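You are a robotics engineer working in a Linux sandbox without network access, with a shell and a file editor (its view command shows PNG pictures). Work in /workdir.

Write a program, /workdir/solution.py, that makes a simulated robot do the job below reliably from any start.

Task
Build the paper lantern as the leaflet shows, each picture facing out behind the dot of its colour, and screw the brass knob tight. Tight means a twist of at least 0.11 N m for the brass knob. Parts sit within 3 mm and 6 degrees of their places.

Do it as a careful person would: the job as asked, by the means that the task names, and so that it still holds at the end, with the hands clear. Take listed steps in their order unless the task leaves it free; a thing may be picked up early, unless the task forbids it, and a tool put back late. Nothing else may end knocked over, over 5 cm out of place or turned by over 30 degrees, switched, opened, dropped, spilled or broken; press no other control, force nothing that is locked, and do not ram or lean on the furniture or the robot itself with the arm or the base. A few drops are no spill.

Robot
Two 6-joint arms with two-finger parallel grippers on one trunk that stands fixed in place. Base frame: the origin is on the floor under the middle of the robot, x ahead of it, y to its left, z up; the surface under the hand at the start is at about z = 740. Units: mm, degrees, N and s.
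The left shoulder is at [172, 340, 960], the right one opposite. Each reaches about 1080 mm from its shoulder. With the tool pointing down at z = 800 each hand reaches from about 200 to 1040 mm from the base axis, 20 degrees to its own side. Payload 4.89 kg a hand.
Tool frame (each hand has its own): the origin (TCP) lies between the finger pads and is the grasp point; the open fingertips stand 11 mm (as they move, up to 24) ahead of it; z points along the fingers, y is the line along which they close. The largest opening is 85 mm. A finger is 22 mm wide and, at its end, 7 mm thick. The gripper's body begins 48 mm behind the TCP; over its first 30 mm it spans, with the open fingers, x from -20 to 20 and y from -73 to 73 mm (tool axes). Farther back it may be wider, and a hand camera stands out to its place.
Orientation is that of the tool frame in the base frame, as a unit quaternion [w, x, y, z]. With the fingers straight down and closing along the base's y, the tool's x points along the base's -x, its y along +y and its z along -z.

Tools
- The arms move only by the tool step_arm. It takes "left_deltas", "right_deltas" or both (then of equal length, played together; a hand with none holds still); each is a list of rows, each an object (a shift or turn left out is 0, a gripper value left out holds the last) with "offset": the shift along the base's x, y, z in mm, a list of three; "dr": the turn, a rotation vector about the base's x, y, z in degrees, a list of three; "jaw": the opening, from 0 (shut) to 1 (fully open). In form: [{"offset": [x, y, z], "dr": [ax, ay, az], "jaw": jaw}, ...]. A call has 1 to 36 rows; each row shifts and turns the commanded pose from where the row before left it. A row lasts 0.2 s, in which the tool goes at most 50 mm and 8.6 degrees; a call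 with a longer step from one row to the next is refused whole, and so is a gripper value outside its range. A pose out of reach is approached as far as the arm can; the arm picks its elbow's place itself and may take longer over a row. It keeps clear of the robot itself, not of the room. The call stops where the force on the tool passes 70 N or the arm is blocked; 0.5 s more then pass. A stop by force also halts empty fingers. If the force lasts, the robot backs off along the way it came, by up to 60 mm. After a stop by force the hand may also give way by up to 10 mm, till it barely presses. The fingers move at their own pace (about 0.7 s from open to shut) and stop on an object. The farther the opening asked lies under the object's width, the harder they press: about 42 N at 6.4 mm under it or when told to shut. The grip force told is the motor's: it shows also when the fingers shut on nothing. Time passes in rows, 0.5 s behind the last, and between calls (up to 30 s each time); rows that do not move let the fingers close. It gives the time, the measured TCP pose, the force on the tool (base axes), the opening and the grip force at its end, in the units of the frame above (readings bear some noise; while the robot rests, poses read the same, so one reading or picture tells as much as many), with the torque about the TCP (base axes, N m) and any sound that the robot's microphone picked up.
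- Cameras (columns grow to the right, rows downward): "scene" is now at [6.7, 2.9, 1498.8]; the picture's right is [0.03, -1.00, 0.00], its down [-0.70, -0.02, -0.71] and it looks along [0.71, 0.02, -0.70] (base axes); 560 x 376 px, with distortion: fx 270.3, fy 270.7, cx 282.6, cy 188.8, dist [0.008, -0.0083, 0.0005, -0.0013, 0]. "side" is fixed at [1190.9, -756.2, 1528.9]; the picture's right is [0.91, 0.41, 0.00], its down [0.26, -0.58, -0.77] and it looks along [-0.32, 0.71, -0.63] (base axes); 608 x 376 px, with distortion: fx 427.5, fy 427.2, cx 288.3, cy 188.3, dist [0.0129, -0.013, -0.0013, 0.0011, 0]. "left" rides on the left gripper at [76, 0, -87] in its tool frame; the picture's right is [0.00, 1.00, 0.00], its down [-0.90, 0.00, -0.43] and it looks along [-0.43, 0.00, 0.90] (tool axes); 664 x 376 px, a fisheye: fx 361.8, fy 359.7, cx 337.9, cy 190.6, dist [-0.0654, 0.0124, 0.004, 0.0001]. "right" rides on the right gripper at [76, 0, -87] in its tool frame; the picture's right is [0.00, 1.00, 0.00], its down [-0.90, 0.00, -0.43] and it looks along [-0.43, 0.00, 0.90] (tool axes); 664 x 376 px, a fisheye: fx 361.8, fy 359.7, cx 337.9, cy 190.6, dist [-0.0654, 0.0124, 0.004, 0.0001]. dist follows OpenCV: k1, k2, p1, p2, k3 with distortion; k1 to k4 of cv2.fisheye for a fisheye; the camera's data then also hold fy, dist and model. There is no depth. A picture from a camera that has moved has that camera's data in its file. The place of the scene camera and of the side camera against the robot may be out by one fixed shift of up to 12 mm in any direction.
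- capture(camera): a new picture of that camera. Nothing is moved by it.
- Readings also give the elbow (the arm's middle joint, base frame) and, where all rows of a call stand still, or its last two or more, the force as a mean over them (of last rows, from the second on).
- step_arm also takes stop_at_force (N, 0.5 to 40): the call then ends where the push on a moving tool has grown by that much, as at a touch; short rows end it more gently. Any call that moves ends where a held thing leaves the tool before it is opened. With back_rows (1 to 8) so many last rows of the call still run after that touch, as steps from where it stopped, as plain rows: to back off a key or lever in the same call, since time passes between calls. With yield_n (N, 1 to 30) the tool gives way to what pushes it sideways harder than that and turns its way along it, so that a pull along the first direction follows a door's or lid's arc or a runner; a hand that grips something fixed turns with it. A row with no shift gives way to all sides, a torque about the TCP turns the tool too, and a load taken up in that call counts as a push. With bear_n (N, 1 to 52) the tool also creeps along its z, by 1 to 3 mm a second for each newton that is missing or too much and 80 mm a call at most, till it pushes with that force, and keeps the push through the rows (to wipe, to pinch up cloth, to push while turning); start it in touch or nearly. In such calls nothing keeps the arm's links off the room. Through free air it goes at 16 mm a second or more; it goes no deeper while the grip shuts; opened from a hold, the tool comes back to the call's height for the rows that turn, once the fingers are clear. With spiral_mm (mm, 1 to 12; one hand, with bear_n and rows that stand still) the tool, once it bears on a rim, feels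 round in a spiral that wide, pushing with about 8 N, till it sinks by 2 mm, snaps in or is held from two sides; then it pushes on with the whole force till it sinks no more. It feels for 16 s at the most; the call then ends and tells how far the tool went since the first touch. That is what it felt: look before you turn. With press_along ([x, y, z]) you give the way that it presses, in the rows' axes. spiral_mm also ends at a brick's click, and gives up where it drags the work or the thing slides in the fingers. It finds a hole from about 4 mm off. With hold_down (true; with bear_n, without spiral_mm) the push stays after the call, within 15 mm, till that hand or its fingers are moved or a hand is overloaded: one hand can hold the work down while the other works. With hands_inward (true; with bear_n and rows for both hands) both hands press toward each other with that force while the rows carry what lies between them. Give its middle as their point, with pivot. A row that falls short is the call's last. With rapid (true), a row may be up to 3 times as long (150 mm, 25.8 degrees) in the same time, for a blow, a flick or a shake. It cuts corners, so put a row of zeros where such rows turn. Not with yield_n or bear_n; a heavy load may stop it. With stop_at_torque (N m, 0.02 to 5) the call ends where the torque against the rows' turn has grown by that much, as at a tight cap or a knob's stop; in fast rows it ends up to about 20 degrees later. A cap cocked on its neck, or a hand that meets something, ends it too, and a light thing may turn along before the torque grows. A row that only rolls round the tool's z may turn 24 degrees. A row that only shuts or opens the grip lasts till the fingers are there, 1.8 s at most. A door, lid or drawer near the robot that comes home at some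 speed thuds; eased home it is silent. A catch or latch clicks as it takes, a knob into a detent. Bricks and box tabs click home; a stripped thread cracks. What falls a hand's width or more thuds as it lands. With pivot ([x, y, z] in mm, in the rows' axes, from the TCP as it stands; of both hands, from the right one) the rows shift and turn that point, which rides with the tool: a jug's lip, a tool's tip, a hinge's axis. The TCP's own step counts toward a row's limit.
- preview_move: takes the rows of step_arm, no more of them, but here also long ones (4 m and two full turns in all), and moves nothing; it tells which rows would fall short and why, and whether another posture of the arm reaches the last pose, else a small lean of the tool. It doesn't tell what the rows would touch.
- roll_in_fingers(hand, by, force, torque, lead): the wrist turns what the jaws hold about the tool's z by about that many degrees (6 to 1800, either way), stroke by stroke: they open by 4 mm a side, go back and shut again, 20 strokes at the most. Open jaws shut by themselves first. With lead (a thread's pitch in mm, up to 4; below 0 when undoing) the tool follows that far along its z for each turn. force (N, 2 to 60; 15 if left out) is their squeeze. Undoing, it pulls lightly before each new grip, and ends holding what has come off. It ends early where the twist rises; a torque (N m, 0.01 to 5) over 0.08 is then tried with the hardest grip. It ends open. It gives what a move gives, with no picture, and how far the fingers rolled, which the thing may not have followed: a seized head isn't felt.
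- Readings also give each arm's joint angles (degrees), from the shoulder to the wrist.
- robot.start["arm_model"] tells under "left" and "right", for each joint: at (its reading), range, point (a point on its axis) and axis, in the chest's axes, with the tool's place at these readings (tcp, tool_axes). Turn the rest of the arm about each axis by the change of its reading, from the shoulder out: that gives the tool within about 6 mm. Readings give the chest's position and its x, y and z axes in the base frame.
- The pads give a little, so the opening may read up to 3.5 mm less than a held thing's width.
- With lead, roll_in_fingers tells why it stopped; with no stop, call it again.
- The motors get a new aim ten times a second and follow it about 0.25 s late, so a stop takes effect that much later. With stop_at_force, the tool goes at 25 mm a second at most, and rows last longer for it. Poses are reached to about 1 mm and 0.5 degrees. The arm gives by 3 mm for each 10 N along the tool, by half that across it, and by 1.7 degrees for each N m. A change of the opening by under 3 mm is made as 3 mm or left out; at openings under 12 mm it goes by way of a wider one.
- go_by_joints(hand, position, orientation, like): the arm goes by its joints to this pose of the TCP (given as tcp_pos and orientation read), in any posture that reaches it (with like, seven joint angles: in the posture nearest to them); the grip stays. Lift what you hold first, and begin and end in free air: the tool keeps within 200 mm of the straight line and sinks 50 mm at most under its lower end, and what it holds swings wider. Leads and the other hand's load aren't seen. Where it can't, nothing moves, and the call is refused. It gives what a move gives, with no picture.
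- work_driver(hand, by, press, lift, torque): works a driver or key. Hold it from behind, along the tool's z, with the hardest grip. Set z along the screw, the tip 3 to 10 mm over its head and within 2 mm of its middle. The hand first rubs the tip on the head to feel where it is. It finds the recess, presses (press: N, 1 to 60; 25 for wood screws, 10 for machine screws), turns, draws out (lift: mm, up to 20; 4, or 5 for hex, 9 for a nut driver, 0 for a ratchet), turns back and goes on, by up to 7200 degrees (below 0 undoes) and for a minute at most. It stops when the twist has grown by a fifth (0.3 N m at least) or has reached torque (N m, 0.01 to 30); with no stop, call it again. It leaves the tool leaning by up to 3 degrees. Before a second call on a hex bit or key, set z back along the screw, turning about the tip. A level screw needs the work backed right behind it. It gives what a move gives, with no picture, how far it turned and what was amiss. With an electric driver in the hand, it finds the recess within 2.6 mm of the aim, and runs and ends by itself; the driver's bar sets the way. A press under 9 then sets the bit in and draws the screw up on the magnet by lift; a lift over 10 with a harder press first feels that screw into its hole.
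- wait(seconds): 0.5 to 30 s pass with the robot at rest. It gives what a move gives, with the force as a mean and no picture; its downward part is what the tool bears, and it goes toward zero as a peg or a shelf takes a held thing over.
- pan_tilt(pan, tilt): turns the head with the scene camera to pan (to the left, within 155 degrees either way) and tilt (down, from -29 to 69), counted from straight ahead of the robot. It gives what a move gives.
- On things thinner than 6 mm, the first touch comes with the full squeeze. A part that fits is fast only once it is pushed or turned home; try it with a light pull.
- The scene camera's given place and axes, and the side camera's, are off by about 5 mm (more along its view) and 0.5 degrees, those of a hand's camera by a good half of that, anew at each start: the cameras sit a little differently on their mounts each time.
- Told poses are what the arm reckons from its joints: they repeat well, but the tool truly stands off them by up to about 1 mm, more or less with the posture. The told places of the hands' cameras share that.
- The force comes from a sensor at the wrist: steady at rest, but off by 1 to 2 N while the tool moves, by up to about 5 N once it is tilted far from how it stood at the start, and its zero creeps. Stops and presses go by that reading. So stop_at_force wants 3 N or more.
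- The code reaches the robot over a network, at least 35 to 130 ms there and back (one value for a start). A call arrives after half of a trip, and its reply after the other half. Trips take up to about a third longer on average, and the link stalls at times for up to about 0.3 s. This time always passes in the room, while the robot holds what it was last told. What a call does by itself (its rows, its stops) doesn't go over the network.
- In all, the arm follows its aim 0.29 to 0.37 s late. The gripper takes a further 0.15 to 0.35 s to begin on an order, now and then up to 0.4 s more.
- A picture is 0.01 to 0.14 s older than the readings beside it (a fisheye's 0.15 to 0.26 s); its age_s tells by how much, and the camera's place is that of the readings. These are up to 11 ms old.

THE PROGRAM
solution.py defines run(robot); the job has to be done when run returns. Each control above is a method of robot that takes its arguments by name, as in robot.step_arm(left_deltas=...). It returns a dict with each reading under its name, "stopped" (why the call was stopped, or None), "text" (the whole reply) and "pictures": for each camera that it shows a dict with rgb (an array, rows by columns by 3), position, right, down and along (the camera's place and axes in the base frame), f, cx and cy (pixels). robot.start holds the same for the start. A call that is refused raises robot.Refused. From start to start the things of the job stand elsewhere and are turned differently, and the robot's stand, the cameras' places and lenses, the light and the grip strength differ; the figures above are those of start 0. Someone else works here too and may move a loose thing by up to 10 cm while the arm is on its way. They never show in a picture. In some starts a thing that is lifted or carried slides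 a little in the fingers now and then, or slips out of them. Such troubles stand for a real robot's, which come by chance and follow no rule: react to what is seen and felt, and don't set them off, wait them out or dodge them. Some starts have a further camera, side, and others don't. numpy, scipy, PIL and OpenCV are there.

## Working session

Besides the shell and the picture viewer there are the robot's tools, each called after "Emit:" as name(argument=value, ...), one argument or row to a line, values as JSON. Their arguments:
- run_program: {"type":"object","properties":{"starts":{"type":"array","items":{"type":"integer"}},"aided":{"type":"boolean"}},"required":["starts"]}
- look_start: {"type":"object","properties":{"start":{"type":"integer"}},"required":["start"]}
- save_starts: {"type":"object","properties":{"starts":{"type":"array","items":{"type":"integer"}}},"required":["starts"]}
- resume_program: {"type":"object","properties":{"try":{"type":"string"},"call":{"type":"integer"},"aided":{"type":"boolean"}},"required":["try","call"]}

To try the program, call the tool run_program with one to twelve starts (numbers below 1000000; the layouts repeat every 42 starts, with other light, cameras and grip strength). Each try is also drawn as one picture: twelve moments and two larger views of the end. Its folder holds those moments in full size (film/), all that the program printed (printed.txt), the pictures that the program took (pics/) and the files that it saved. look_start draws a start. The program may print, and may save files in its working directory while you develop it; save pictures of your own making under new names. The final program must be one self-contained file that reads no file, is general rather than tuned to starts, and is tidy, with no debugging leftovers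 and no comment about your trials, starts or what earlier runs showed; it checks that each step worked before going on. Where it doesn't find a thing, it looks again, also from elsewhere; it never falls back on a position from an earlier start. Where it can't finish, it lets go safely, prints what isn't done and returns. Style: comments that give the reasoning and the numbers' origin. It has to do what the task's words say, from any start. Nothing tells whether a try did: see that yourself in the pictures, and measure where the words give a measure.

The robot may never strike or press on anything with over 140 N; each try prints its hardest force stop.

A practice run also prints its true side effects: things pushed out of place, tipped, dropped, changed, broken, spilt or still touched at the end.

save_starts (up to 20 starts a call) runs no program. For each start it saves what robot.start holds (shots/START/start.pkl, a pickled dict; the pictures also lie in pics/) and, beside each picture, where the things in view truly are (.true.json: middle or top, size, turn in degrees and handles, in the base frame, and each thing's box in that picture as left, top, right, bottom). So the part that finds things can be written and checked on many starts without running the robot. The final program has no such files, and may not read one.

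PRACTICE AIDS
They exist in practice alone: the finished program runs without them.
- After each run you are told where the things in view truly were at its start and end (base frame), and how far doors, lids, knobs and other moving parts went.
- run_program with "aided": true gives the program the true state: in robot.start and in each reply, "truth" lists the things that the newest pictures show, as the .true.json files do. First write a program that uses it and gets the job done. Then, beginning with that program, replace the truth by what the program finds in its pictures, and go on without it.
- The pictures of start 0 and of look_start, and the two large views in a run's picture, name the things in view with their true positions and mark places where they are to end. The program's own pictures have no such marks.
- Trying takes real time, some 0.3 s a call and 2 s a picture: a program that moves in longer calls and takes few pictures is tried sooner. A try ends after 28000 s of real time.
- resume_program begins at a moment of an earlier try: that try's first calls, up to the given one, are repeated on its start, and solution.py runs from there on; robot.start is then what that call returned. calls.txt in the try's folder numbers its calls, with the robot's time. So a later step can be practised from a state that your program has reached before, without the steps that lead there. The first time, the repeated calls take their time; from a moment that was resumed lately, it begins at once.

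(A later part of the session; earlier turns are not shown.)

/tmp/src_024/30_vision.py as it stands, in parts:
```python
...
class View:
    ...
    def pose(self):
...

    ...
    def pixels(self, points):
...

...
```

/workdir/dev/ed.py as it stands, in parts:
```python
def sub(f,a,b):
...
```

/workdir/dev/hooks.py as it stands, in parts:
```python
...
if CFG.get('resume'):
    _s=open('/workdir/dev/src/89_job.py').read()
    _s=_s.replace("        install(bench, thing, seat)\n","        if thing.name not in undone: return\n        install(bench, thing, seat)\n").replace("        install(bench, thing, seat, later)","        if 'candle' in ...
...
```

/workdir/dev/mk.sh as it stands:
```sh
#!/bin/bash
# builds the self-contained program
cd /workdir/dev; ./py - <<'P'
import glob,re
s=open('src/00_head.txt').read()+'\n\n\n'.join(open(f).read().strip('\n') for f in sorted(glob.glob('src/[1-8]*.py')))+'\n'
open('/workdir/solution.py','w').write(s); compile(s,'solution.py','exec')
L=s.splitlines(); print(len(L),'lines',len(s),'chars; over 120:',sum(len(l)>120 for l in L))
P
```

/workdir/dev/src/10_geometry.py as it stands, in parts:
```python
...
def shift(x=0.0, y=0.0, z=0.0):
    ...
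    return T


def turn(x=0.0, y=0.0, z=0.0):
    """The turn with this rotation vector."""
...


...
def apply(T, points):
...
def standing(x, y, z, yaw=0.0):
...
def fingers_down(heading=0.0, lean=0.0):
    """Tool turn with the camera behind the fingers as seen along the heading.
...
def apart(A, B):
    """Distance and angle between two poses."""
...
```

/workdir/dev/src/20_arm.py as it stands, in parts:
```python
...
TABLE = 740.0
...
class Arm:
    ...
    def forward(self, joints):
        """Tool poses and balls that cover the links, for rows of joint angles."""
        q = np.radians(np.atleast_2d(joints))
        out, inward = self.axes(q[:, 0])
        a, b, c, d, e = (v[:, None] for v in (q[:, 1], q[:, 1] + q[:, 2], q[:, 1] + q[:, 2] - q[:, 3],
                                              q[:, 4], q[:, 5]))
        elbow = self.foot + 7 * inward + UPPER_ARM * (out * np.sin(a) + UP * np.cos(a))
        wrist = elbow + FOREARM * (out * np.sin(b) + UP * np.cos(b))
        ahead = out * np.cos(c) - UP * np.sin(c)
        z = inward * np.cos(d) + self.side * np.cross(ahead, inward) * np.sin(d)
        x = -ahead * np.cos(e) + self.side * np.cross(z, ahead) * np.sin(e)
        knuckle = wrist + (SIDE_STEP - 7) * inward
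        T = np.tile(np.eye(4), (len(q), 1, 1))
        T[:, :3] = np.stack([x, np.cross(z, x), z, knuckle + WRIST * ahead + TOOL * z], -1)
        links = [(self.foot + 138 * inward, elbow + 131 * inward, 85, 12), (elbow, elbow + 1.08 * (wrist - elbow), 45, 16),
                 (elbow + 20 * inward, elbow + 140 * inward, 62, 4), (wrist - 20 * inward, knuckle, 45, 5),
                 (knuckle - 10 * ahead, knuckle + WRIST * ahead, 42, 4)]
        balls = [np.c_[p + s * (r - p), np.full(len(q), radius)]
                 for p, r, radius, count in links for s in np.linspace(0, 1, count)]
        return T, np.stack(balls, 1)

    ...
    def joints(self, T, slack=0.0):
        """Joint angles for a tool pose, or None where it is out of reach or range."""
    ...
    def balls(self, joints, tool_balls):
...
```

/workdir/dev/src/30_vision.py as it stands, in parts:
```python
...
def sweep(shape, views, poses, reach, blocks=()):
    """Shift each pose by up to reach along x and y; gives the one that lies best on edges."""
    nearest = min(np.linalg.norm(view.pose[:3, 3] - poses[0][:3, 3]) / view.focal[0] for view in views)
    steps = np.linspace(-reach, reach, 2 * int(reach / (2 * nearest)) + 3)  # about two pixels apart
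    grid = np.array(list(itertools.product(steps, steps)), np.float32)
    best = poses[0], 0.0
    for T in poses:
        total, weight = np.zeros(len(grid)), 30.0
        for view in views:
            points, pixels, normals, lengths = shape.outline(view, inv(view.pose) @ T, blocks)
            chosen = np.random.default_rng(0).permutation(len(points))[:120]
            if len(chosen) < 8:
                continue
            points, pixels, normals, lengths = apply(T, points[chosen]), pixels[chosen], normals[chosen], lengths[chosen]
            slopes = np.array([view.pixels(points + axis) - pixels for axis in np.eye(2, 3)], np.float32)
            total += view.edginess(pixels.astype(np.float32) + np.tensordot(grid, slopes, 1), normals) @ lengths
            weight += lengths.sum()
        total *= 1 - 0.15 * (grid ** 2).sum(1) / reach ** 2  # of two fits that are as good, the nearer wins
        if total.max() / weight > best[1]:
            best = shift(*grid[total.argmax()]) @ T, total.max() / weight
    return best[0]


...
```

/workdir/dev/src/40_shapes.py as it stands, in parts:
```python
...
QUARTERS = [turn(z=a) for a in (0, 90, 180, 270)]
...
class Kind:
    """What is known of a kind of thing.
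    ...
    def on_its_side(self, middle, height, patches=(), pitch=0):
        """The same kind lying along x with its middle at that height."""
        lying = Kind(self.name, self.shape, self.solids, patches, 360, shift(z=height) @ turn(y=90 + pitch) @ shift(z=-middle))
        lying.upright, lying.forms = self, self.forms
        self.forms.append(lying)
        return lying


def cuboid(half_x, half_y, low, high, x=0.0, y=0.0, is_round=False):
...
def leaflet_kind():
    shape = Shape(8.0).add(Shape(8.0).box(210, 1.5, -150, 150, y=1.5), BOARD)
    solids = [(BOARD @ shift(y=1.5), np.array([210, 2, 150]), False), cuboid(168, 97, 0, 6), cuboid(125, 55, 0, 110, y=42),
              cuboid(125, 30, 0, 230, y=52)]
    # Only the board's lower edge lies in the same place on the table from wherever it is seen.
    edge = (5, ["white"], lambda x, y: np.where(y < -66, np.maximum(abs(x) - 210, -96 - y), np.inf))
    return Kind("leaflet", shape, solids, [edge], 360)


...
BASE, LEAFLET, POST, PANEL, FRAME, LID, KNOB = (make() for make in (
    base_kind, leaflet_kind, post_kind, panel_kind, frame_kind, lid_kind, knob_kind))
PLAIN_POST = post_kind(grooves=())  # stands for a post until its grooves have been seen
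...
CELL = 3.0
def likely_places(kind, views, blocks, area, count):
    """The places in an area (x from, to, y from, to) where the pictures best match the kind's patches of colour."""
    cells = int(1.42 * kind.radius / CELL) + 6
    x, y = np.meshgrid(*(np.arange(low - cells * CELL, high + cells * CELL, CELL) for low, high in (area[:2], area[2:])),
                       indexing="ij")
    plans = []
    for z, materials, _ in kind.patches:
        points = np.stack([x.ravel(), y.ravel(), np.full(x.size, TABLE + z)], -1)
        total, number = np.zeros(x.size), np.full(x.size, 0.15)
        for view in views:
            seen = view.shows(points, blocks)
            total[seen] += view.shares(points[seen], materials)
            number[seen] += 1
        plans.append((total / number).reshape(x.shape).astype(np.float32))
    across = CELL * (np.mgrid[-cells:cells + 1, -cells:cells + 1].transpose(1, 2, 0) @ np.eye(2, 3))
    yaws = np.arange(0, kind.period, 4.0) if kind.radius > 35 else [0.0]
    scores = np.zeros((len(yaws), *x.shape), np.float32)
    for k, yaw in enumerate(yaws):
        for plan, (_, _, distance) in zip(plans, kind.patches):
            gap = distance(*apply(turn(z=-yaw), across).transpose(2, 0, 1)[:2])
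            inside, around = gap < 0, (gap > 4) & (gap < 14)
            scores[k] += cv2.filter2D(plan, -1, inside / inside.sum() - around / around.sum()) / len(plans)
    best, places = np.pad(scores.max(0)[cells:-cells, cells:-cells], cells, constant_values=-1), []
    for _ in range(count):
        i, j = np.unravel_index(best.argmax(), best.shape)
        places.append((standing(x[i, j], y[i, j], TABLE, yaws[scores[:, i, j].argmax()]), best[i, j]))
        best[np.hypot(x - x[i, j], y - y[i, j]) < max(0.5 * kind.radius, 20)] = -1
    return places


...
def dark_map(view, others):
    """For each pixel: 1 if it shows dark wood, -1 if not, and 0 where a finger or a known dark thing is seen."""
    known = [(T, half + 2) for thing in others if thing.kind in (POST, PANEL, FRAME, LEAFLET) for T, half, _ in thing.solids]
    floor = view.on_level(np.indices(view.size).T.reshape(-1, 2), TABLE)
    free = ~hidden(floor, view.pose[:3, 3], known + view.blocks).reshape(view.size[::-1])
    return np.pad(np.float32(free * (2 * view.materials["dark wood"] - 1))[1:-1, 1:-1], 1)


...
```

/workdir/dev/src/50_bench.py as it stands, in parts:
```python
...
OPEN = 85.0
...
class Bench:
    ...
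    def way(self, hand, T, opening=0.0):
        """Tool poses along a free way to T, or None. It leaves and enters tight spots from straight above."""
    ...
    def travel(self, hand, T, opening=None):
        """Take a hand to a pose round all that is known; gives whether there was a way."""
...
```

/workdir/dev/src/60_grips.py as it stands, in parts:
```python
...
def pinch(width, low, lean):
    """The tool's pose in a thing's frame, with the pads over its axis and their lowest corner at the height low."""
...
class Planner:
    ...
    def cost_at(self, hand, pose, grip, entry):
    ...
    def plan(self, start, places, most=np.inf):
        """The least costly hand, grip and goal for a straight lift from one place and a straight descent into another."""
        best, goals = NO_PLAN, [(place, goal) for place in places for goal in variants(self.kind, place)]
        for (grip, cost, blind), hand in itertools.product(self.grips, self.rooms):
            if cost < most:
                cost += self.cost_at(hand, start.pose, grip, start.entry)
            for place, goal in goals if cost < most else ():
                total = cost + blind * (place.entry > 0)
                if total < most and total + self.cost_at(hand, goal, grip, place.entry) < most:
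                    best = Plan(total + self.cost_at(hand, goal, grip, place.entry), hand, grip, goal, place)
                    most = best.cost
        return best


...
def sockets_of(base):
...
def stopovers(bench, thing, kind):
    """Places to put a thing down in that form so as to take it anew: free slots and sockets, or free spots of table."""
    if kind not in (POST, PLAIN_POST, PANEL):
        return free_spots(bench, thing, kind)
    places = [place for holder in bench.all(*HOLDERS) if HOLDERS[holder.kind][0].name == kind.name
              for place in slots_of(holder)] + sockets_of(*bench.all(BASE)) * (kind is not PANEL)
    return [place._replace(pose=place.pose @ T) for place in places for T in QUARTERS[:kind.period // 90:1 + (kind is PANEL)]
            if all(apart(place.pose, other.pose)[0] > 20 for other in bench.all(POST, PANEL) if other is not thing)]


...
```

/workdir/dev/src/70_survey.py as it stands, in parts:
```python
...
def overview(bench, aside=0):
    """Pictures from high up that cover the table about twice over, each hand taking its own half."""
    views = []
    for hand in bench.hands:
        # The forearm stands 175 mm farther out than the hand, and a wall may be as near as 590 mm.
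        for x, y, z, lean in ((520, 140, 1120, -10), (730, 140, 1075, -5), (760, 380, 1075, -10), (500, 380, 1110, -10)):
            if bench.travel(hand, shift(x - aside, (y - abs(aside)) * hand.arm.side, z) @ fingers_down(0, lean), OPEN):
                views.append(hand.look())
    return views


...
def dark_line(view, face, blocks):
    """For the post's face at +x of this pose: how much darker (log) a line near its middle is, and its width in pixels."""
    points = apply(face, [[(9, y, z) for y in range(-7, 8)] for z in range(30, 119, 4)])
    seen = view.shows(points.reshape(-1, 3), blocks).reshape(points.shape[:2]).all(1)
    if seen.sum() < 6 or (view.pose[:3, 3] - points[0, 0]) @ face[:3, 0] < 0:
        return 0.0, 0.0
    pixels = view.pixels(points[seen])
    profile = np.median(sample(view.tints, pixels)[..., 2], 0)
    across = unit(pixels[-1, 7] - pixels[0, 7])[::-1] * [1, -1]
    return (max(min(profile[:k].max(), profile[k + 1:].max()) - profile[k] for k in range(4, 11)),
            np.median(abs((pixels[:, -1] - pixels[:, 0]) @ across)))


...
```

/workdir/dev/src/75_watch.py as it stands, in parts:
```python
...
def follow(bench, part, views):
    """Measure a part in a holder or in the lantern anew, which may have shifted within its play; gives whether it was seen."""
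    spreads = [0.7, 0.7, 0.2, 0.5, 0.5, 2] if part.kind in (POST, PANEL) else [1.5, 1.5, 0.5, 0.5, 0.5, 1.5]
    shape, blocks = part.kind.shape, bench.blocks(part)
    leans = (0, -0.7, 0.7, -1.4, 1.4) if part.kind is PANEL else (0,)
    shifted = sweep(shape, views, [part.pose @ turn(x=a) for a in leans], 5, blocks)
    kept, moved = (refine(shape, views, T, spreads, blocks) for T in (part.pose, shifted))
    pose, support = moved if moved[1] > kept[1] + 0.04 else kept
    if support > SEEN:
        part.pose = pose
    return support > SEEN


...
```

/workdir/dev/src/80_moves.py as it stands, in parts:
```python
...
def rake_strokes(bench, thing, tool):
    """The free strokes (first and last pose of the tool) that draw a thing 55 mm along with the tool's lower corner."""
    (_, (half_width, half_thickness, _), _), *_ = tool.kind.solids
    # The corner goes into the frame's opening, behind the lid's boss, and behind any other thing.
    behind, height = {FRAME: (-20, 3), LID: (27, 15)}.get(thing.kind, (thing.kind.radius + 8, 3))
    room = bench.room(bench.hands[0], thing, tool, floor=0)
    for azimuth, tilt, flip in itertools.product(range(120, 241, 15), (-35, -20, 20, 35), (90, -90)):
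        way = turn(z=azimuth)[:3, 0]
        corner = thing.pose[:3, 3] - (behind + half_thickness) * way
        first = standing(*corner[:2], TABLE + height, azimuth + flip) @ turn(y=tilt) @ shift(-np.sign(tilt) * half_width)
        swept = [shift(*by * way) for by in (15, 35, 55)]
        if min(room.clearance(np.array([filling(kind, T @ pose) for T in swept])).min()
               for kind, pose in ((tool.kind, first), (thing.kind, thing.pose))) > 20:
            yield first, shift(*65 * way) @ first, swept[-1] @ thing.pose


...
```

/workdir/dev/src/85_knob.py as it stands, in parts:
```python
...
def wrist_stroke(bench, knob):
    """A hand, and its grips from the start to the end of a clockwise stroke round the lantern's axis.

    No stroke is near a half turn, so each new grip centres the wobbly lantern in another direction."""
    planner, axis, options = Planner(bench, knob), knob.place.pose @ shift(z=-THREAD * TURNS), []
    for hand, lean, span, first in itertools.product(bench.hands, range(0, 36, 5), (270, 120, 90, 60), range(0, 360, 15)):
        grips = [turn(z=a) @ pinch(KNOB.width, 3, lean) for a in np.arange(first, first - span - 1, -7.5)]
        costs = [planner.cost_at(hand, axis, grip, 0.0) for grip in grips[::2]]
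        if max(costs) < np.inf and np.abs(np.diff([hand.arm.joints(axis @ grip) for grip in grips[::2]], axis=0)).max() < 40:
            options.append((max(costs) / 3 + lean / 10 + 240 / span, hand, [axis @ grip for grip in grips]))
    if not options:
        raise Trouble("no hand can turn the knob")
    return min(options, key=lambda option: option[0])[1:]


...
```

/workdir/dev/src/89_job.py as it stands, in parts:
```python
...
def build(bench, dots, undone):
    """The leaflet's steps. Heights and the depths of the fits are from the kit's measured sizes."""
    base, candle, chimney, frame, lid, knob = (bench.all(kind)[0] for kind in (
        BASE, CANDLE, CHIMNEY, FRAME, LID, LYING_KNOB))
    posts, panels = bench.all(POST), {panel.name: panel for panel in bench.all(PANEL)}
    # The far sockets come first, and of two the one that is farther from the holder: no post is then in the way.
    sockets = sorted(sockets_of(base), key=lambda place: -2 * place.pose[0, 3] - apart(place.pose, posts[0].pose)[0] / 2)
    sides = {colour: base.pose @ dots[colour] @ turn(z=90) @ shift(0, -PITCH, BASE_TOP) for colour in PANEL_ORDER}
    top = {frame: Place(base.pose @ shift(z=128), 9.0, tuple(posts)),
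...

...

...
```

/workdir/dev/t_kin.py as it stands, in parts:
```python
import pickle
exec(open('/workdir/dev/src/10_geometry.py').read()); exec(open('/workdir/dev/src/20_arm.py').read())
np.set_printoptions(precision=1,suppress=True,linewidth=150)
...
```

```bash
cd /workdir/dev; ./py - <<'E'
from ed import *
sub('20_arm.py','''        links = [(self.foot + 138 * inward, elbow + 131 * inward, 85, 12), (elbow, elbow + 1.08 * (wrist - elbow), 45, 16),
                 (elbow + 20 * inward, elbow + 140 * inward, 62, 4), (wrist - 20 * inward, knuckle, 45, 5),
''','''        # Each link: its two ends, its radius and the number of balls.
        links = [(self.foot + 138 * inward, elbow + 131 * inward, 85, 12),
                 (elbow, elbow + 1.08 * (wrist - elbow), 45, 16),
                 (elbow + 20 * inward, elbow + 140 * inward, 62, 4),
                 (wrist - 20 * inward, knuckle, 45, 5),
''')
sub('30_vision.py','''            points, pixels, normals, lengths = apply(T, points[chosen]), pixels[chosen], normals[chosen], lengths[chosen]
''','''            points, pixels = apply(T, points[chosen]), pixels[chosen]
            normals, lengths = normals[chosen], lengths[chosen]
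''')
sub('40_shapes.py','''        lying = Kind(self.name, self.shape, self.solids, patches, 360, shift(z=height) @ turn(y=90 + pitch) @ shift(z=-middle))
''','''        rest = shift(z=height) @ turn(y=90 + pitch) @ shift(z=-middle)
        lying = Kind(self.name, self.shape, self.solids, patches, 360, rest)
''')
sub('40_shapes.py','''cuboid(168, 97, 0, 6), cuboid(125, 55, 0, 110, y=42),
              cuboid(125, 30, 0, 230, y=52)]''','''cuboid(168, 97, 0, 6),
              cuboid(125, 55, 0, 110, y=42), cuboid(125, 30, 0, 230, y=52)]''')
sub('40_shapes.py','''    x, y = np.meshgrid(*(np.arange(low - cells * CELL, high + cells * CELL, CELL) for low, high in (area[:2], area[2:])),
                       indexing="ij")
''','''    x, y = np.meshgrid(*(np.arange(low - cells * CELL, high + cells * CELL, CELL)
                         for low, high in (area[:2], area[2:])), indexing="ij")
''')
sub('40_shapes.py','''    known = [(T, half + 2) for thing in others if thing.kind in (POST, PANEL, FRAME, LEAFLET) for T, half, _ in thing.solids]
''','''    known = [(T, half + 2) for thing in others if thing.kind in (POST, PANEL, FRAME, LEAFLET)
             for T, half, _ in thing.solids]
''')
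sub('60_grips.py','"""The least costly hand, grip and goal for a straight lift from one place and a straight descent into another."""','"""The least costly hand, grip and goal for a straight lift from a place and a straight descent into another."""')
sub('60_grips.py','''    return [place._replace(pose=place.pose @ T) for place in places for T in QUARTERS[:kind.period // 90:1 + (kind is PANEL)]
''','''    turns = {POST: QUARTERS, PLAIN_POST: QUARTERS[:1], PANEL: QUARTERS[::2]}[kind]
    return [place._replace(pose=place.pose @ T) for place in places for T in turns
''')
sub('70_survey.py','''        for x, y, z, lean in ((520, 140, 1120, -10), (730, 140, 1075, -5), (760, 380, 1075, -10), (500, 380, 1110, -10)):
            if bench.travel(hand, shift(x - aside, (y - abs(aside)) * hand.arm.side, z) @ fingers_down(0, lean), OPEN):
''','''        for x, y, z, lean in ((520, 140, 1120, -10), (730, 140, 1075, -5),
                              (760, 380, 1075, -10), (500, 380, 1110, -10)):
            if bench.travel(hand, shift(x - aside, (y - abs(aside)) * hand.arm.side, z) @ fingers_down(0, lean), OPEN):
''')
sub('70_survey.py','"""For the post\'s face at +x of this pose: how much darker (log) a line near its middle is, and its width in pixels."""','"""For a post\'s face at +x of this pose: how much darker (log) a line near its middle is, and its width (pixels)."""')
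sub('75_watch.py','"""Measure a part in a holder or in the lantern anew, which may have shifted within its play; gives whether it was seen."""','"""Measure how a part in a holder or in the lantern has shifted within its play; gives whether it was seen."""')
sub('80_moves.py','''        first = standing(*corner[:2], TABLE + height, azimuth + flip) @ turn(y=tilt) @ shift(-np.sign(tilt) * half_width)
''','''        first = (standing(*corner[:2], TABLE + height, azimuth + flip)
                 @ turn(y=tilt) @ shift(-np.sign(tilt) * half_width))
''')
sub('85_knob.py','''    for hand, lean, span, first in itertools.product(bench.hands, range(0, 36, 5), (270, 120, 90, 60), range(0, 360, 15)):
        grips = [turn(z=a) @ pinch(KNOB.width, 3, lean) for a in np.arange(first, first - span - 1, -7.5)]
        costs = [planner.cost_at(hand, axis, grip, 0.0) for grip in grips[::2]]
        if max(costs) < np.inf and np.abs(np.diff([hand.arm.joints(axis @ grip) for grip in grips[::2]], axis=0)).max() < 40:
            options.append((max(costs) / 3 + lean / 10 + 240 / span, hand, [axis @ grip for grip in grips]))
''','''    for hand, lean, span, first in itertools.product(bench.hands, range(0, 36, 5), (270, 120, 90, 60),
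                                                     range(0, 360, 15)):
        grips = [turn(z=a) @ pinch(KNOB.width, 3, lean) for a in np.arange(first, first - span - 1, -7.5)]
        cost = max(planner.cost_at(hand, axis, grip, 0.0) for grip in grips[::2])
        stroke = [axis @ grip for grip in grips]
        # No joint may jump on the way.
        if cost < np.inf and np.abs(np.diff([hand.arm.joints(T) for T in stroke[::2]], axis=0)).max() < 40:
            options.append((cost / 3 + lean / 10 + 240 / span, hand, stroke))
''')
sub('89_job.py','''    sockets = sorted(sockets_of(base), key=lambda place: -2 * place.pose[0, 3] - apart(place.pose, posts[0].pose)[0] / 2)
''','''    sockets = sorted(sockets_of(base), key=lambda place: -4 * place.pose[0, 3] - apart(place.pose, posts[0].pose)[0])
''')
E
./mk.sh; sed -n 50,120p t_plan.py; python - <<'E'
for l in (18,22,23,24,25,26,27,28,36,38,41): print(l,1134+l)
E
```

```text
2045 lines 102975 chars; over 120: 0
    T=T.copy(); hit=False
    if s.load and ST.get('goal') is not None:
        low=ST['goal'][2,3]-(T@inv(s.grip))[2,3]
        if low>0: T[2,3]+=low; hit=True
    s.play(s.rows([T],step,2.0)); return hit
Hand.play=play; Hand.feel=feel; Hand.look=lambda s:None
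confirm=measure_grip=by_the_base=lambda *a:None
search=lambda b,t:OUT.append('[raked %s]'%np.round(t.pose[:2,3]))
follow=has_caught=tighten=lambda *a:True
def wrap(n,pre=None,post=None,owner=None):
    f=getattr(owner,n) if owner else globals()[n]
    def g(*a,**k):
        if pre: pre(*a,**k)
        r=f(*a,**k)
        if post: post(r,*a,**k)
        return r
    setattr(owner,n,g) if owner else globals().update({n:g})
wrap('take',lambda b,t,p:(ST.update(w=t.kind.width,goal=None),OUT.append('%s:%s%d%s'%(t.name[:2],p.hand.name[0],round(np.degrees(np.arcsin(-p.grip[2,0]))),'' if p.place.entry and p.place.pose[2,3]>TABLE+7.5 or t.kind is POST and p.place.supports and p.place.supports[0].kind is BASE else '*'))))
wrap('put',lambda b,h,p,g:ST.update(goal=g))
wrap('wrist_stroke',None,lambda r,*a:(ST.update(w=24.8),OUT.append('screw:%s%d/%d'%(r[0].name[0],round(180-tilt_of(r[1][0])),7.5*(len(r[1])-1)))))
wrap('travel',lambda *a:ST.update(trav=1),lambda *a:ST.update(trav=0),Bench)
def recover(b,h,t,trouble,*o): raise trouble
if __name__=='__main__':
    for s in (map(int,sys.argv[1:]) if sys.argv[1:] else range(42)):
        b,dots=world(s); OUT.clear(); t0=time.time(); ST.update(b=b,rows=0,gap=99,turned=0,w=0)
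        try: build(b,dots,[]); [b.park(h) for h in b.hands]
        except Trouble as e: OUT.append('!!'+str(e))
        print(s,'%d,%d'%tuple(b.things[0].pose[:2,3]),' '.join(OUT),'gap %.0f rows %d %.0fs'%(ST['gap'],ST['rows'],time.time()-t0),flush=True)
18 1152
22 1156
23 1157
24 1158
25 1159
26 1160
27 1161
28 1162
36 1170
38 1172
41 1175
```

```bash
cd /workdir/dev; sed -i 's/build(b,dots,\[\])/build(b,dots,list(STEPS))/' t_plan.py; ./py t_plan.py 18 22 23 2>&1 | cut -c1-330
```

```text
18 850,0 kn:l-77* ca:l5 ch:l5 po:l20 po:l15 po:l5 po:l10 gr:r15 pu:r15 re:r15 ye:r35 fr:r20 li:l5 kn:l-68 screw:l10/120 gap 19 rows 3680 14s
22 750,0 ca:l5 ch:l0 po:l10 po:l10 po:l10 po:l10 gr:r10 pu:r15 re:l15 ye:r15 fr:r0 li:l0 kn:l-68 screw:l0/270 gap 22 rows 3198 12s
23 800,50 ca:l5 ch:l5 po:l10 po:l10 po:l10 po:l10 gr:r15 pu:r15 re:l15 ye:r25 fr:r5 li:l0 kn:l-68 screw:l0/270 gap 21 rows 3253 11s
```

Emit:
run_program(
  starts=[1152,1156,1157,1158,1159,1160],
  aided=false,
)

```text
start 1152: the program ran to its end; ended at 1194 s after 561 calls; force stops 0; side effects: none; picture: runs/031_start1152/film.png
truly, at the start (base frame, mm): battery candle middle [680.0, -82.0, 765.0], turned -160.0 degrees; frosted glass chimney middle [853.0, 271.0, 773.0], turned 59.0 degrees; grooved post middle [850.0, 378.0, 812.0], turned 55.0 degrees; grooved post middle [809.0, 406.0, 812.0], turned -35.0 degrees; grooved post middle [768.0, 435.0, 812.0], turned -125.0 degrees; grooved post middle [728.0, 464.0, 812.0], turned -35.0 degrees; yellow ginkgo panel middle [795.0, -316.0, 800.0], turned 90.0 degrees; red maple panel middle [660.0, -375.0, 800.0], turned 63.0 degrees; green bamboo panel middle [795.0, -424.0, 800.0], turned 90.0 degrees; purple violet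 panel middle [710.0, -279.0, 800.0], turned 63.0 degrees; top frame middle [1028.0, -196.0, 745.0], turned 134.0 degrees; lantern lid middle [697.0, 180.0, 757.0], turned 95.0 degrees; brass knob middle [789.0, 118.0, 751.0], turned -140.0 degrees; panel holder middle [685.0, -327.0, 754.0], turned 63.0 degrees; leaflet middle [501.0, 43.0, 873.0], turned 93.0 degrees; panel holder middle [795.0, -370.0, 754.0], turned 90.0 degrees
truly, at the end (base frame, mm): battery candle middle [849.0, 0.0, 784.0], turned -140.0 degrees; frosted glass chimney middle [851.0, -1.0, 791.0], turned 19.0 degrees; grooved post middle [898.0, -48.0, 812.0], turned 89.0 degrees; grooved post middle [898.0, 48.0, 812.0], turned 180.0 degrees; grooved post middle [802.0, 48.0, 812.0], turned -91.0 degrees; grooved post middle [802.0, -48.0, 812.0], turned -1.0 degrees; yellow ginkgo panel middle [898.0, -1.0, 812.0], turned 89.0 degrees; red maple panel middle [851.0, 48.0, 812.0], turned 179.0 degrees; green bamboo panel middle [802.0, 1.0, 812.0], turned -91.0 degrees; purple violet panel middle [850.0, -48.0, 812.0], turned -1.0 degrees; top frame middle [850.0, 0.0, 874.0], turned 89.0 degrees; lantern lid middle [850.0, 0.0, 889.0], turned 88.0 degrees; brass knob middle [850.0, 0.0, 914.0], turned -140.0 degrees
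Trying again: the knob has left the fingers.
Trying again: the knob has left the fingers.
The lantern is built and its knob is tight.

start 1156: the program ran to its end; ended at 848 s after 368 calls; force stops 0; side effects: none; picture: runs/031_start1156/film.png
truly, at the start (base frame, mm): battery candle middle [751.0, 468.0, 765.0], turned -134.0 degrees; frosted glass chimney middle [763.0, 149.0, 773.0], turned 114.0 degrees; grooved post middle [849.0, 280.0, 812.0], turned 76.0 degrees; grooved post middle [801.0, 292.0, 812.0], turned -14.0 degrees; grooved post middle [752.0, 305.0, 812.0], turned -104.0 degrees; grooved post middle [704.0, 317.0, 812.0], turned -14.0 degrees; yellow ginkgo panel middle [722.0, -303.0, 800.0], turned 58.0 degrees; red maple panel middle [551.0, -356.0, 800.0], turned 92.0 degrees; green bamboo panel middle [665.0, -395.0, 800.0], turned 58.0 degrees; purple violet panel middle [545.0, -248.0, 800.0], turned 92.0 degrees; top frame middle [738.0, -153.0, 745.0], turned 93.0 degrees; lantern lid middle [468.0, 240.0, 757.0], turned 163.0 degrees; brass knob middle [662.0, 180.0, 751.0], turned 70.0 degrees; leaflet middle [421.0, -138.0, 873.0], turned 92.0 degrees; panel holder middle [547.0, -302.0, 754.0], turned 92.0 degrees; panel holder middle [694.0, -349.0, 754.0], turned 58.0 degrees
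truly, at the end (base frame, mm): battery candle middle [750.0, 0.0, 783.0], turned -174.0 degrees; frosted glass chimney middle [751.0, -1.0, 791.0], turned 114.0 degrees; grooved post middle [798.0, -48.0, 812.0], turned 89.0 degrees; grooved post middle [702.0, 48.0, 812.0], turned -91.0 degrees; grooved post middle [798.0, 48.0, 812.0], turned 180.0 degrees; grooved post middle [702.0, -48.0, 812.0], turned -1.0 degrees; yellow ginkgo panel middle [798.0, 0.0, 812.0], turned 89.0 degrees; red maple panel middle [751.0, 48.0, 812.0], turned 179.0 degrees; green bamboo panel middle [702.0, 1.0, 812.0], turned -91.0 degrees; purple violet panel middle [750.0, -48.0, 812.0], turned -1.0 degrees; top frame middle [750.0, 0.0, 873.0], turned 89.0 degrees; lantern lid middle [750.0, 0.0, 889.0], turned 178.0 degrees; brass knob middle [750.0, 0.0, 914.0], turned 128.0 degrees; leaflet middle [421.0, -138.0, 873.0], turned 92.0 degrees
The lantern is built and its knob is tight.

start 1157: the program ran to its end; ended at 844 s after 368 calls; force stops 0; side effects: none; picture: runs/031_start1157/film.png
truly, at the start (base frame, mm): battery candle middle [926.0, 298.0, 765.0], turned -16.0 degrees; frosted glass chimney middle [873.0, 169.0, 773.0], turned 96.0 degrees; grooved post middle [859.0, 488.0, 812.0], turned 72.0 degrees; grooved post middle [812.0, 504.0, 812.0], turned -18.0 degrees; grooved post middle [764.0, 520.0, 812.0], turned -108.0 degrees; grooved post middle [717.0, 535.0, 812.0], turned -18.0 degrees; yellow ginkgo panel middle [778.0, -322.0, 800.0], turned 121.0 degrees; red maple panel middle [668.0, -275.0, 800.0], turned 93.0 degrees; green bamboo panel middle [833.0, -415.0, 800.0], turned 121.0 degrees; purple violet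 panel middle [663.0, -167.0, 800.0], turned 93.0 degrees; top frame middle [872.0, -139.0, 745.0], turned -140.0 degrees; lantern lid middle [723.0, 228.0, 757.0], turned 93.0 degrees; brass knob middle [865.0, 251.0, 751.0], turned 130.0 degrees; leaflet middle [457.0, 11.0, 873.0], turned 83.0 degrees; panel holder middle [665.0, -221.0, 754.0], turned 93.0 degrees; post holder middle [788.0, 512.0, 749.0], turned 72.0 degrees
truly, at the end (base frame, mm): battery candle middle [800.0, 50.0, 783.0], turned -36.0 degrees; frosted glass chimney middle [801.0, 49.0, 791.0], turned 75.0 degrees; grooved post middle [848.0, 2.0, 812.0], turned 90.0 degrees; grooved post middle [848.0, 98.0, 812.0], turned 180.0 degrees; grooved post middle [752.0, 98.0, 812.0], turned -90.0 degrees; grooved post middle [752.0, 2.0, 812.0], turned 0.0 degrees; yellow ginkgo panel middle [848.0, 49.0, 812.0], turned 90.0 degrees; red maple panel middle [801.0, 98.0, 812.0], turned 180.0 degrees; green bamboo panel middle [752.0, 50.0, 812.0], turned -90.0 degrees; purple violet panel middle [800.0, 2.0, 812.0], turned -1.0 degrees; top frame middle [800.0, 50.0, 874.0], turned 179.0 degrees; lantern lid middle [800.0, 50.0, 889.0], turned 88.0 degrees; brass knob middle [800.0, 50.0, 914.0], turned 128.0 degrees
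The lantern is built and its knob is tight.

start 1158: the program ran to its end; ended at 905 s after 384 calls; force stops 0; side effects: none; picture: runs/031_start1158/film.png
truly, at the start (base frame, mm): battery candle middle [531.0, -139.0, 765.0], turned -100.0 degrees; frosted glass chimney middle [844.0, 20.0, 773.0], turned 111.0 degrees; grooved post middle [814.0, 372.0, 812.0], turned 116.0 degrees; grooved post middle [769.0, 350.0, 812.0], turned 26.0 degrees; grooved post middle [724.0, 328.0, 812.0], turned -64.0 degrees; grooved post middle [679.0, 306.0, 812.0], turned 26.0 degrees; yellow ginkgo panel middle [633.0, -395.0, 800.0], turned 75.0 degrees; red maple panel middle [443.0, -403.0, 800.0], turned 59.0 degrees; green bamboo panel middle [605.0, -499.0, 800.0], turned 75.0 degrees; purple violet panel middle [498.0, -310.0, 800.0], turned 59.0 degrees; top frame middle [916.0, -330.0, 745.0], turned 26.0 degrees; lantern lid middle [573.0, 278.0, 757.0], turned 114.0 degrees; brass knob middle [719.0, 71.0, 751.0], turned -34.0 degrees; panel holder middle [619.0, -447.0, 754.0], turned 75.0 degrees; leaflet middle [365.0, -6.0, 873.0], turned 87.0 degrees; panel holder middle [470.0, -357.0, 754.0], turned 59.0 degrees
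truly, at the end (base frame, mm): battery candle middle [699.0, -51.0, 784.0], turned -74.0 degrees; frosted glass chimney middle [700.0, -50.0, 791.0], turned 111.0 degrees; grooved post middle [748.0, -98.0, 812.0], turned 89.0 degrees; grooved post middle [652.0, -2.0, 812.0], turned -91.0 degrees; grooved post middle [748.0, -2.0, 812.0], turned 180.0 degrees; grooved post middle [652.0, -98.0, 812.0], turned 0.0 degrees; yellow ginkgo panel middle [748.0, -51.0, 812.0], turned 90.0 degrees; red maple panel middle [701.0, -2.0, 812.0], turned 179.0 degrees; green bamboo panel middle [652.0, -50.0, 812.0], turned -90.0 degrees; purple violet panel middle [700.0, -98.0, 812.0], turned -1.0 degrees; top frame middle [700.0, -50.0, 874.0], turned -1.0 degrees; lantern lid middle [700.0, -50.0, 890.0], turned 88.0 degrees; brass knob middle [700.0, -50.0, 914.0], turned -59.0 degrees; panel holder middle [470.0, -357.0, 754.0], turned 59.0 degrees
Trying again: the candle is not where it was.
The lantern is built and its knob is tight.

start 1159: the program ran to its end; ended at 880 s after 390 calls; force stops 0; side effects: none; picture: runs/031_start1159/film.png
truly, at the start (base frame, mm): battery candle middle [655.0, -170.0, 765.0], turned -136.0 degrees; frosted glass chimney middle [840.0, 149.0, 773.0], turned 86.0 degrees; grooved post middle [803.0, 406.0, 812.0], turned 88.0 degrees; grooved post middle [753.0, 408.0, 812.0], turned -2.0 degrees; grooved post middle [703.0, 410.0, 812.0], turned -92.0 degrees; grooved post middle [653.0, 412.0, 812.0], turned -2.0 degrees; yellow ginkgo panel middle [756.0, -351.0, 800.0], turned 97.0 degrees; red maple panel middle [544.0, -396.0, 800.0], turned 59.0 degrees; green bamboo panel middle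 [770.0, -458.0, 800.0], turned 97.0 degrees; purple violet panel middle [599.0, -303.0, 800.0], turned 59.0 degrees; top frame middle [895.0, -321.0, 745.0], turned -88.0 degrees; lantern lid middle [755.0, 244.0, 757.0], turned -169.0 degrees; brass knob middle [678.0, 62.0, 751.0], turned 136.0 degrees; panel holder middle [572.0, -349.0, 754.0], turned 59.0 degrees; leaflet middle [457.0, 41.0, 873.0], turned 82.0 degrees; panel holder middle [763.0, -405.0, 754.0], turned 97.0 degrees
truly, at the end (base frame, mm): battery candle middle [799.0, -50.0, 784.0], turned -117.0 degrees; frosted glass chimney middle [801.0, -51.0, 791.0], turned 66.0 degrees; grooved post middle [848.0, -98.0, 812.0], turned 90.0 degrees; grooved post middle [752.0, -2.0, 812.0], turned -90.0 degrees; grooved post middle [848.0, -2.0, 812.0], turned 180.0 degrees; grooved post middle [752.0, -98.0, 812.0], turned -1.0 degrees; yellow ginkgo panel middle [848.0, -51.0, 812.0], turned 90.0 degrees; red maple panel middle [800.0, -2.0, 812.0], turned 180.0 degrees; green bamboo panel middle [752.0, -50.0, 812.0], turned -90.0 degrees; purple violet panel middle [800.0, -98.0, 812.0], turned -1.0 degrees; top frame middle [800.0, -50.0, 874.0], turned -91.0 degrees; lantern lid middle [800.0, -50.0, 889.0], turned 178.0 degrees; brass knob middle [800.0, -50.0, 914.0], turned -152.0 degrees
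The lantern is built and its knob is tight.

start 1160: the program ran to its end; ended at 957 s after 443 calls; force stops 0; side effects: none; picture: runs/031_start1160/film.png
truly, at the start (base frame, mm): battery candle middle [717.0, 183.0, 765.0], turned -57.0 degrees; frosted glass chimney middle [982.0, 82.0, 773.0], turned -133.0 degrees; grooved post middle [874.0, 535.0, 812.0], turned 111.0 degrees; grooved post middle [827.0, 518.0, 812.0], turned 21.0 degrees; grooved post middle [780.0, 500.0, 812.0], turned -69.0 degrees; grooved post middle [733.0, 482.0, 812.0], turned 21.0 degrees; yellow ginkgo panel middle [902.0, -299.0, 800.0], turned 72.0 degrees; red maple panel middle [674.0, -328.0, 800.0], turned 99.0 degrees; green bamboo panel middle [868.0, -401.0, 800.0], turned 72.0 degrees; purple violet panel middle [657.0, -221.0, 800.0], turned 99.0 degrees; top frame middle [856.0, -143.0, 745.0], turned 12.0 degrees; lantern lid middle [539.0, 351.0, 757.0], turned 115.0 degrees; brass knob middle [941.0, 202.0, 751.0], turned 119.0 degrees; panel holder middle [666.0, -275.0, 754.0], turned 99.0 degrees; post holder middle [804.0, 509.0, 749.0], turned 111.0 degrees; panel holder middle [885.0, -350.0, 754.0], turned 72.0 degrees
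truly, at the end (base frame, mm): battery candle middle [849.0, 50.0, 784.0], turned -78.0 degrees; frosted glass chimney middle [850.0, 50.0, 791.0], turned -133.0 degrees; grooved post middle [898.0, 2.0, 812.0], turned 90.0 degrees; grooved post middle [802.0, 98.0, 812.0], turned -91.0 degrees; grooved post middle [898.0, 98.0, 812.0], turned 180.0 degrees; grooved post middle [802.0, 2.0, 812.0], turned 0.0 degrees; yellow ginkgo panel middle [898.0, 49.0, 812.0], turned 90.0 degrees; red maple panel middle [851.0, 98.0, 812.0], turned 180.0 degrees; green bamboo panel middle [802.0, 50.0, 812.0], turned -90.0 degrees; purple violet panel middle [849.0, 2.0, 812.0], turned 0.0 degrees; top frame middle [850.0, 50.0, 874.0], turned -1.0 degrees; lantern lid middle [850.0, 50.0, 889.0], turned 88.0 degrees; brass knob middle [850.0, 50.0, 914.0], turned 128.0 degrees
Trying again: the candle is not where it was.
Trying again: the lid has left the fingers.
Trying again: the lid has left the fingers.
The lantern is built and its knob is tight.
```

```bash
cd /workdir/runs; head -c 1500 031_start1160/calls.txt; echo; grep -n -i -E "left the|slip|thud" 031_start1160/calls.txt 031_start1152/calls.txt | cut -c1-400 | head -20; ls 031_start1160 031_start1160/pics | head -30
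```

```text
1 2.7 s step_arm
2 4.9 s step_arm
3 8.4 s step_arm
4 11.1 s step_arm
5 11.2 s capture
6 13.5 s step_arm
7 13.6 s capture
8 16.1 s step_arm
9 16.2 s capture
10 18.6 s step_arm
11 18.7 s capture
12 21.1 s step_arm
13 24.5 s step_arm
14 24.6 s capture
15 26.9 s step_arm
16 27.0 s capture
17 29.5 s step_arm
18 29.6 s capture
19 32.1 s step_arm
20 32.1 s capture
21 43.2 s step_arm
22 43.3 s capture
23 46.8 s step_arm
24 46.9 s capture
25 51.2 s step_arm
26 51.2 s capture
27 53.5 s step_arm
28 53.6 s capture
29 57.5 s step_arm
30 57.6 s capture
31 63.7 s step_arm
32 70.2 s step_arm
33 70.3 s capture
34 73.0 s step_arm
35 73.1 s capture
36 77.4 s step_arm
37 77.5 s capture
38 81.0 s step_arm
39 81.0 s capture
40 84.3 s step_arm
41 84.4 s capture
42 96.8 s step_arm
43 96.8 s capture
44 99.8 s step_arm
45 99.8 s capture
46 102.2 s step_arm
47 102.3 s capture
48 106.8 s step_arm
49 106.9 s capture
50 111.9 s step_arm
51 117.8 s step_arm
52 117.9 s capture
53 126.2 s step_arm
54 127.5 s step_arm
55 127.6 s capture
56 135.6 s step_arm
57 140.7 s step_arm
58 140.8 s capture
59 141.7 s step_arm
60 143.2 s step_arm
61 146.0 s step_arm
62 146.1 s capture
63 148.9 s step_arm
64 148.9 s capture
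65 151.9 s step_arm
66 152.0 s capture
67 153.3 s step_arm
68 156.6 s step_arm
69 156.7 s capture
70 158.0 s step_arm
71 159.4 s step_arm
72 162.9 s step_arm
73 166.0 s step_arm
74 166.1 s capture
75 168.5 s step_arm
76 170.0 s step_arm
77 173.1 s step_arm
78 175.3 s step_arm
79 176.6 s step_arm
80 178.
031_start1160:
calls.txt
film
film.png
pics
printed.txt
solution.py

031_start1160/pics:
000_left.json
000_left.png
000_right.json
000_right.png
000_scene.json
000_scene.png
000_side.json
000_side.png
006_left.json
006_left.png
009_left.json
009_left.png
011_left.json
011_left.png
014_left.json
014_left.png
018_right.json
018_right.png
020_right.json
020_right.png
022_right.json
```

View /workdir/runs/031_start1152/film.png

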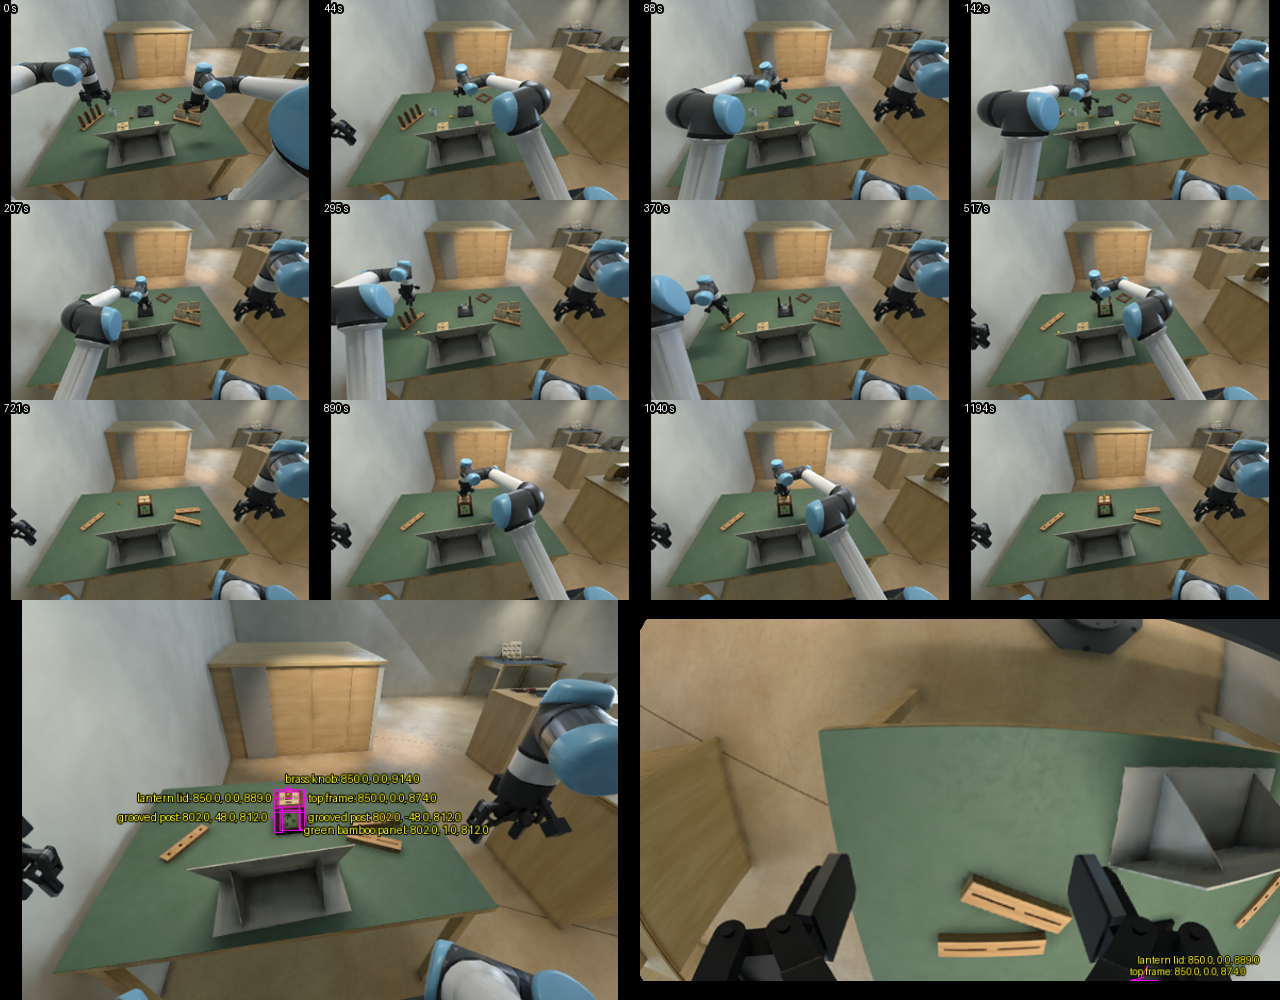

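```bash
cd /workdir/runs; for f in $(grep -l "left the fingers" 02[0-8]*/log.txt 030*/log.txt); do echo "=== $f"; grep -q DROP $f && continue; grep -v 'tip err' $f | grep -B3 "left the fingers" | cut -c1-230; done | head -90
```

```text
(no output)
```

```bash
cd /workdir/runs; grep -l "left the fingers" */printed.txt; for f in $(grep -l -E "!! (take|put) Lost" 02[0-8]*/log.txt 030*/log.txt); do echo "=== $f"; grep -v 'tip err' $f | grep -B2 -E "!! (take|put) Lost.*left" | cut -c1-250; done | head -70
```

```text
024_start254/printed.txt
026_start1045/printed.txt
027_start1022/printed.txt
027_start1023/printed.txt
027_start1024/printed.txt
027_start1025/printed.txt
027_start1026/printed.txt
027_start1027/printed.txt
027_start1028/printed.txt
028_start1068/printed.txt
029_start1072/printed.txt
029_start1073/printed.txt
029_start1074/printed.txt
029_start1075/printed.txt
029_start1076/printed.txt
029_start1078/printed.txt
030_start1124/printed.txt
030_start1127/printed.txt
031_start1152/printed.txt
031_start1160/printed.txt
```

```bash
cd /workdir/runs; for d in 024_start254 026_start1045 028_start1068 030_start1124 030_start1127; do echo "=== $d"; cat $d/printed.txt | cut -c1-150; grep -v 'tip err' $d/log.txt | grep -a -B3 -E "!! (take|put|install)" | cut -c1-250; done | head -70
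```

```text
=== 024_start254
Trying again: the lid has left the fingers.
Not finished: the knob does not stand on the lid. Put in so far: candle, chimney, post, post, post, post, green panel, purple panel, red panel, yellow
calls 353 clock 813 real 972 cpu 41
=== 026_start1045
Trying again: the post has left the fingers.
Not finished: the post is nowhere to be seen. Not put in: post, green panel, yellow panel, red panel, purple panel, frame, lid, knob.
calls 262 clock 526 real 428 cpu 48
#261 capture right
   find post [ 250. -580.  740.] 0 score 0.00 0.0s
   !! search Trouble the post is nowhere to be seen
   !! install Trouble the post is nowhere to be seen
=== 028_start1068
Trying again: the post has left the fingers.
Not finished: the post is nowhere to be seen. Not put in: post, red panel, purple panel, green panel, yellow panel, frame, lid, knob of the parts.
calls 226 clock 472 real 411 cpu 64
#225 capture right
   find post [896.1  44.7 749. ] 8 score 0.07 12.8s
   !! search Trouble the post is nowhere to be seen
   !! install Trouble the post is nowhere to be seen
=== 030_start1124
Trying again: the chimney has left the fingers.
Trying again: the chimney has left the fingers.
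The lantern is built and its knob is tight.
calls 532 clock 1090 real 1441 cpu 54
=== 030_start1127
Trying again: the knob has left the fingers.
The lantern is built and its knob is tight.
calls 572 clock 1254 real 1687 cpu 64
```

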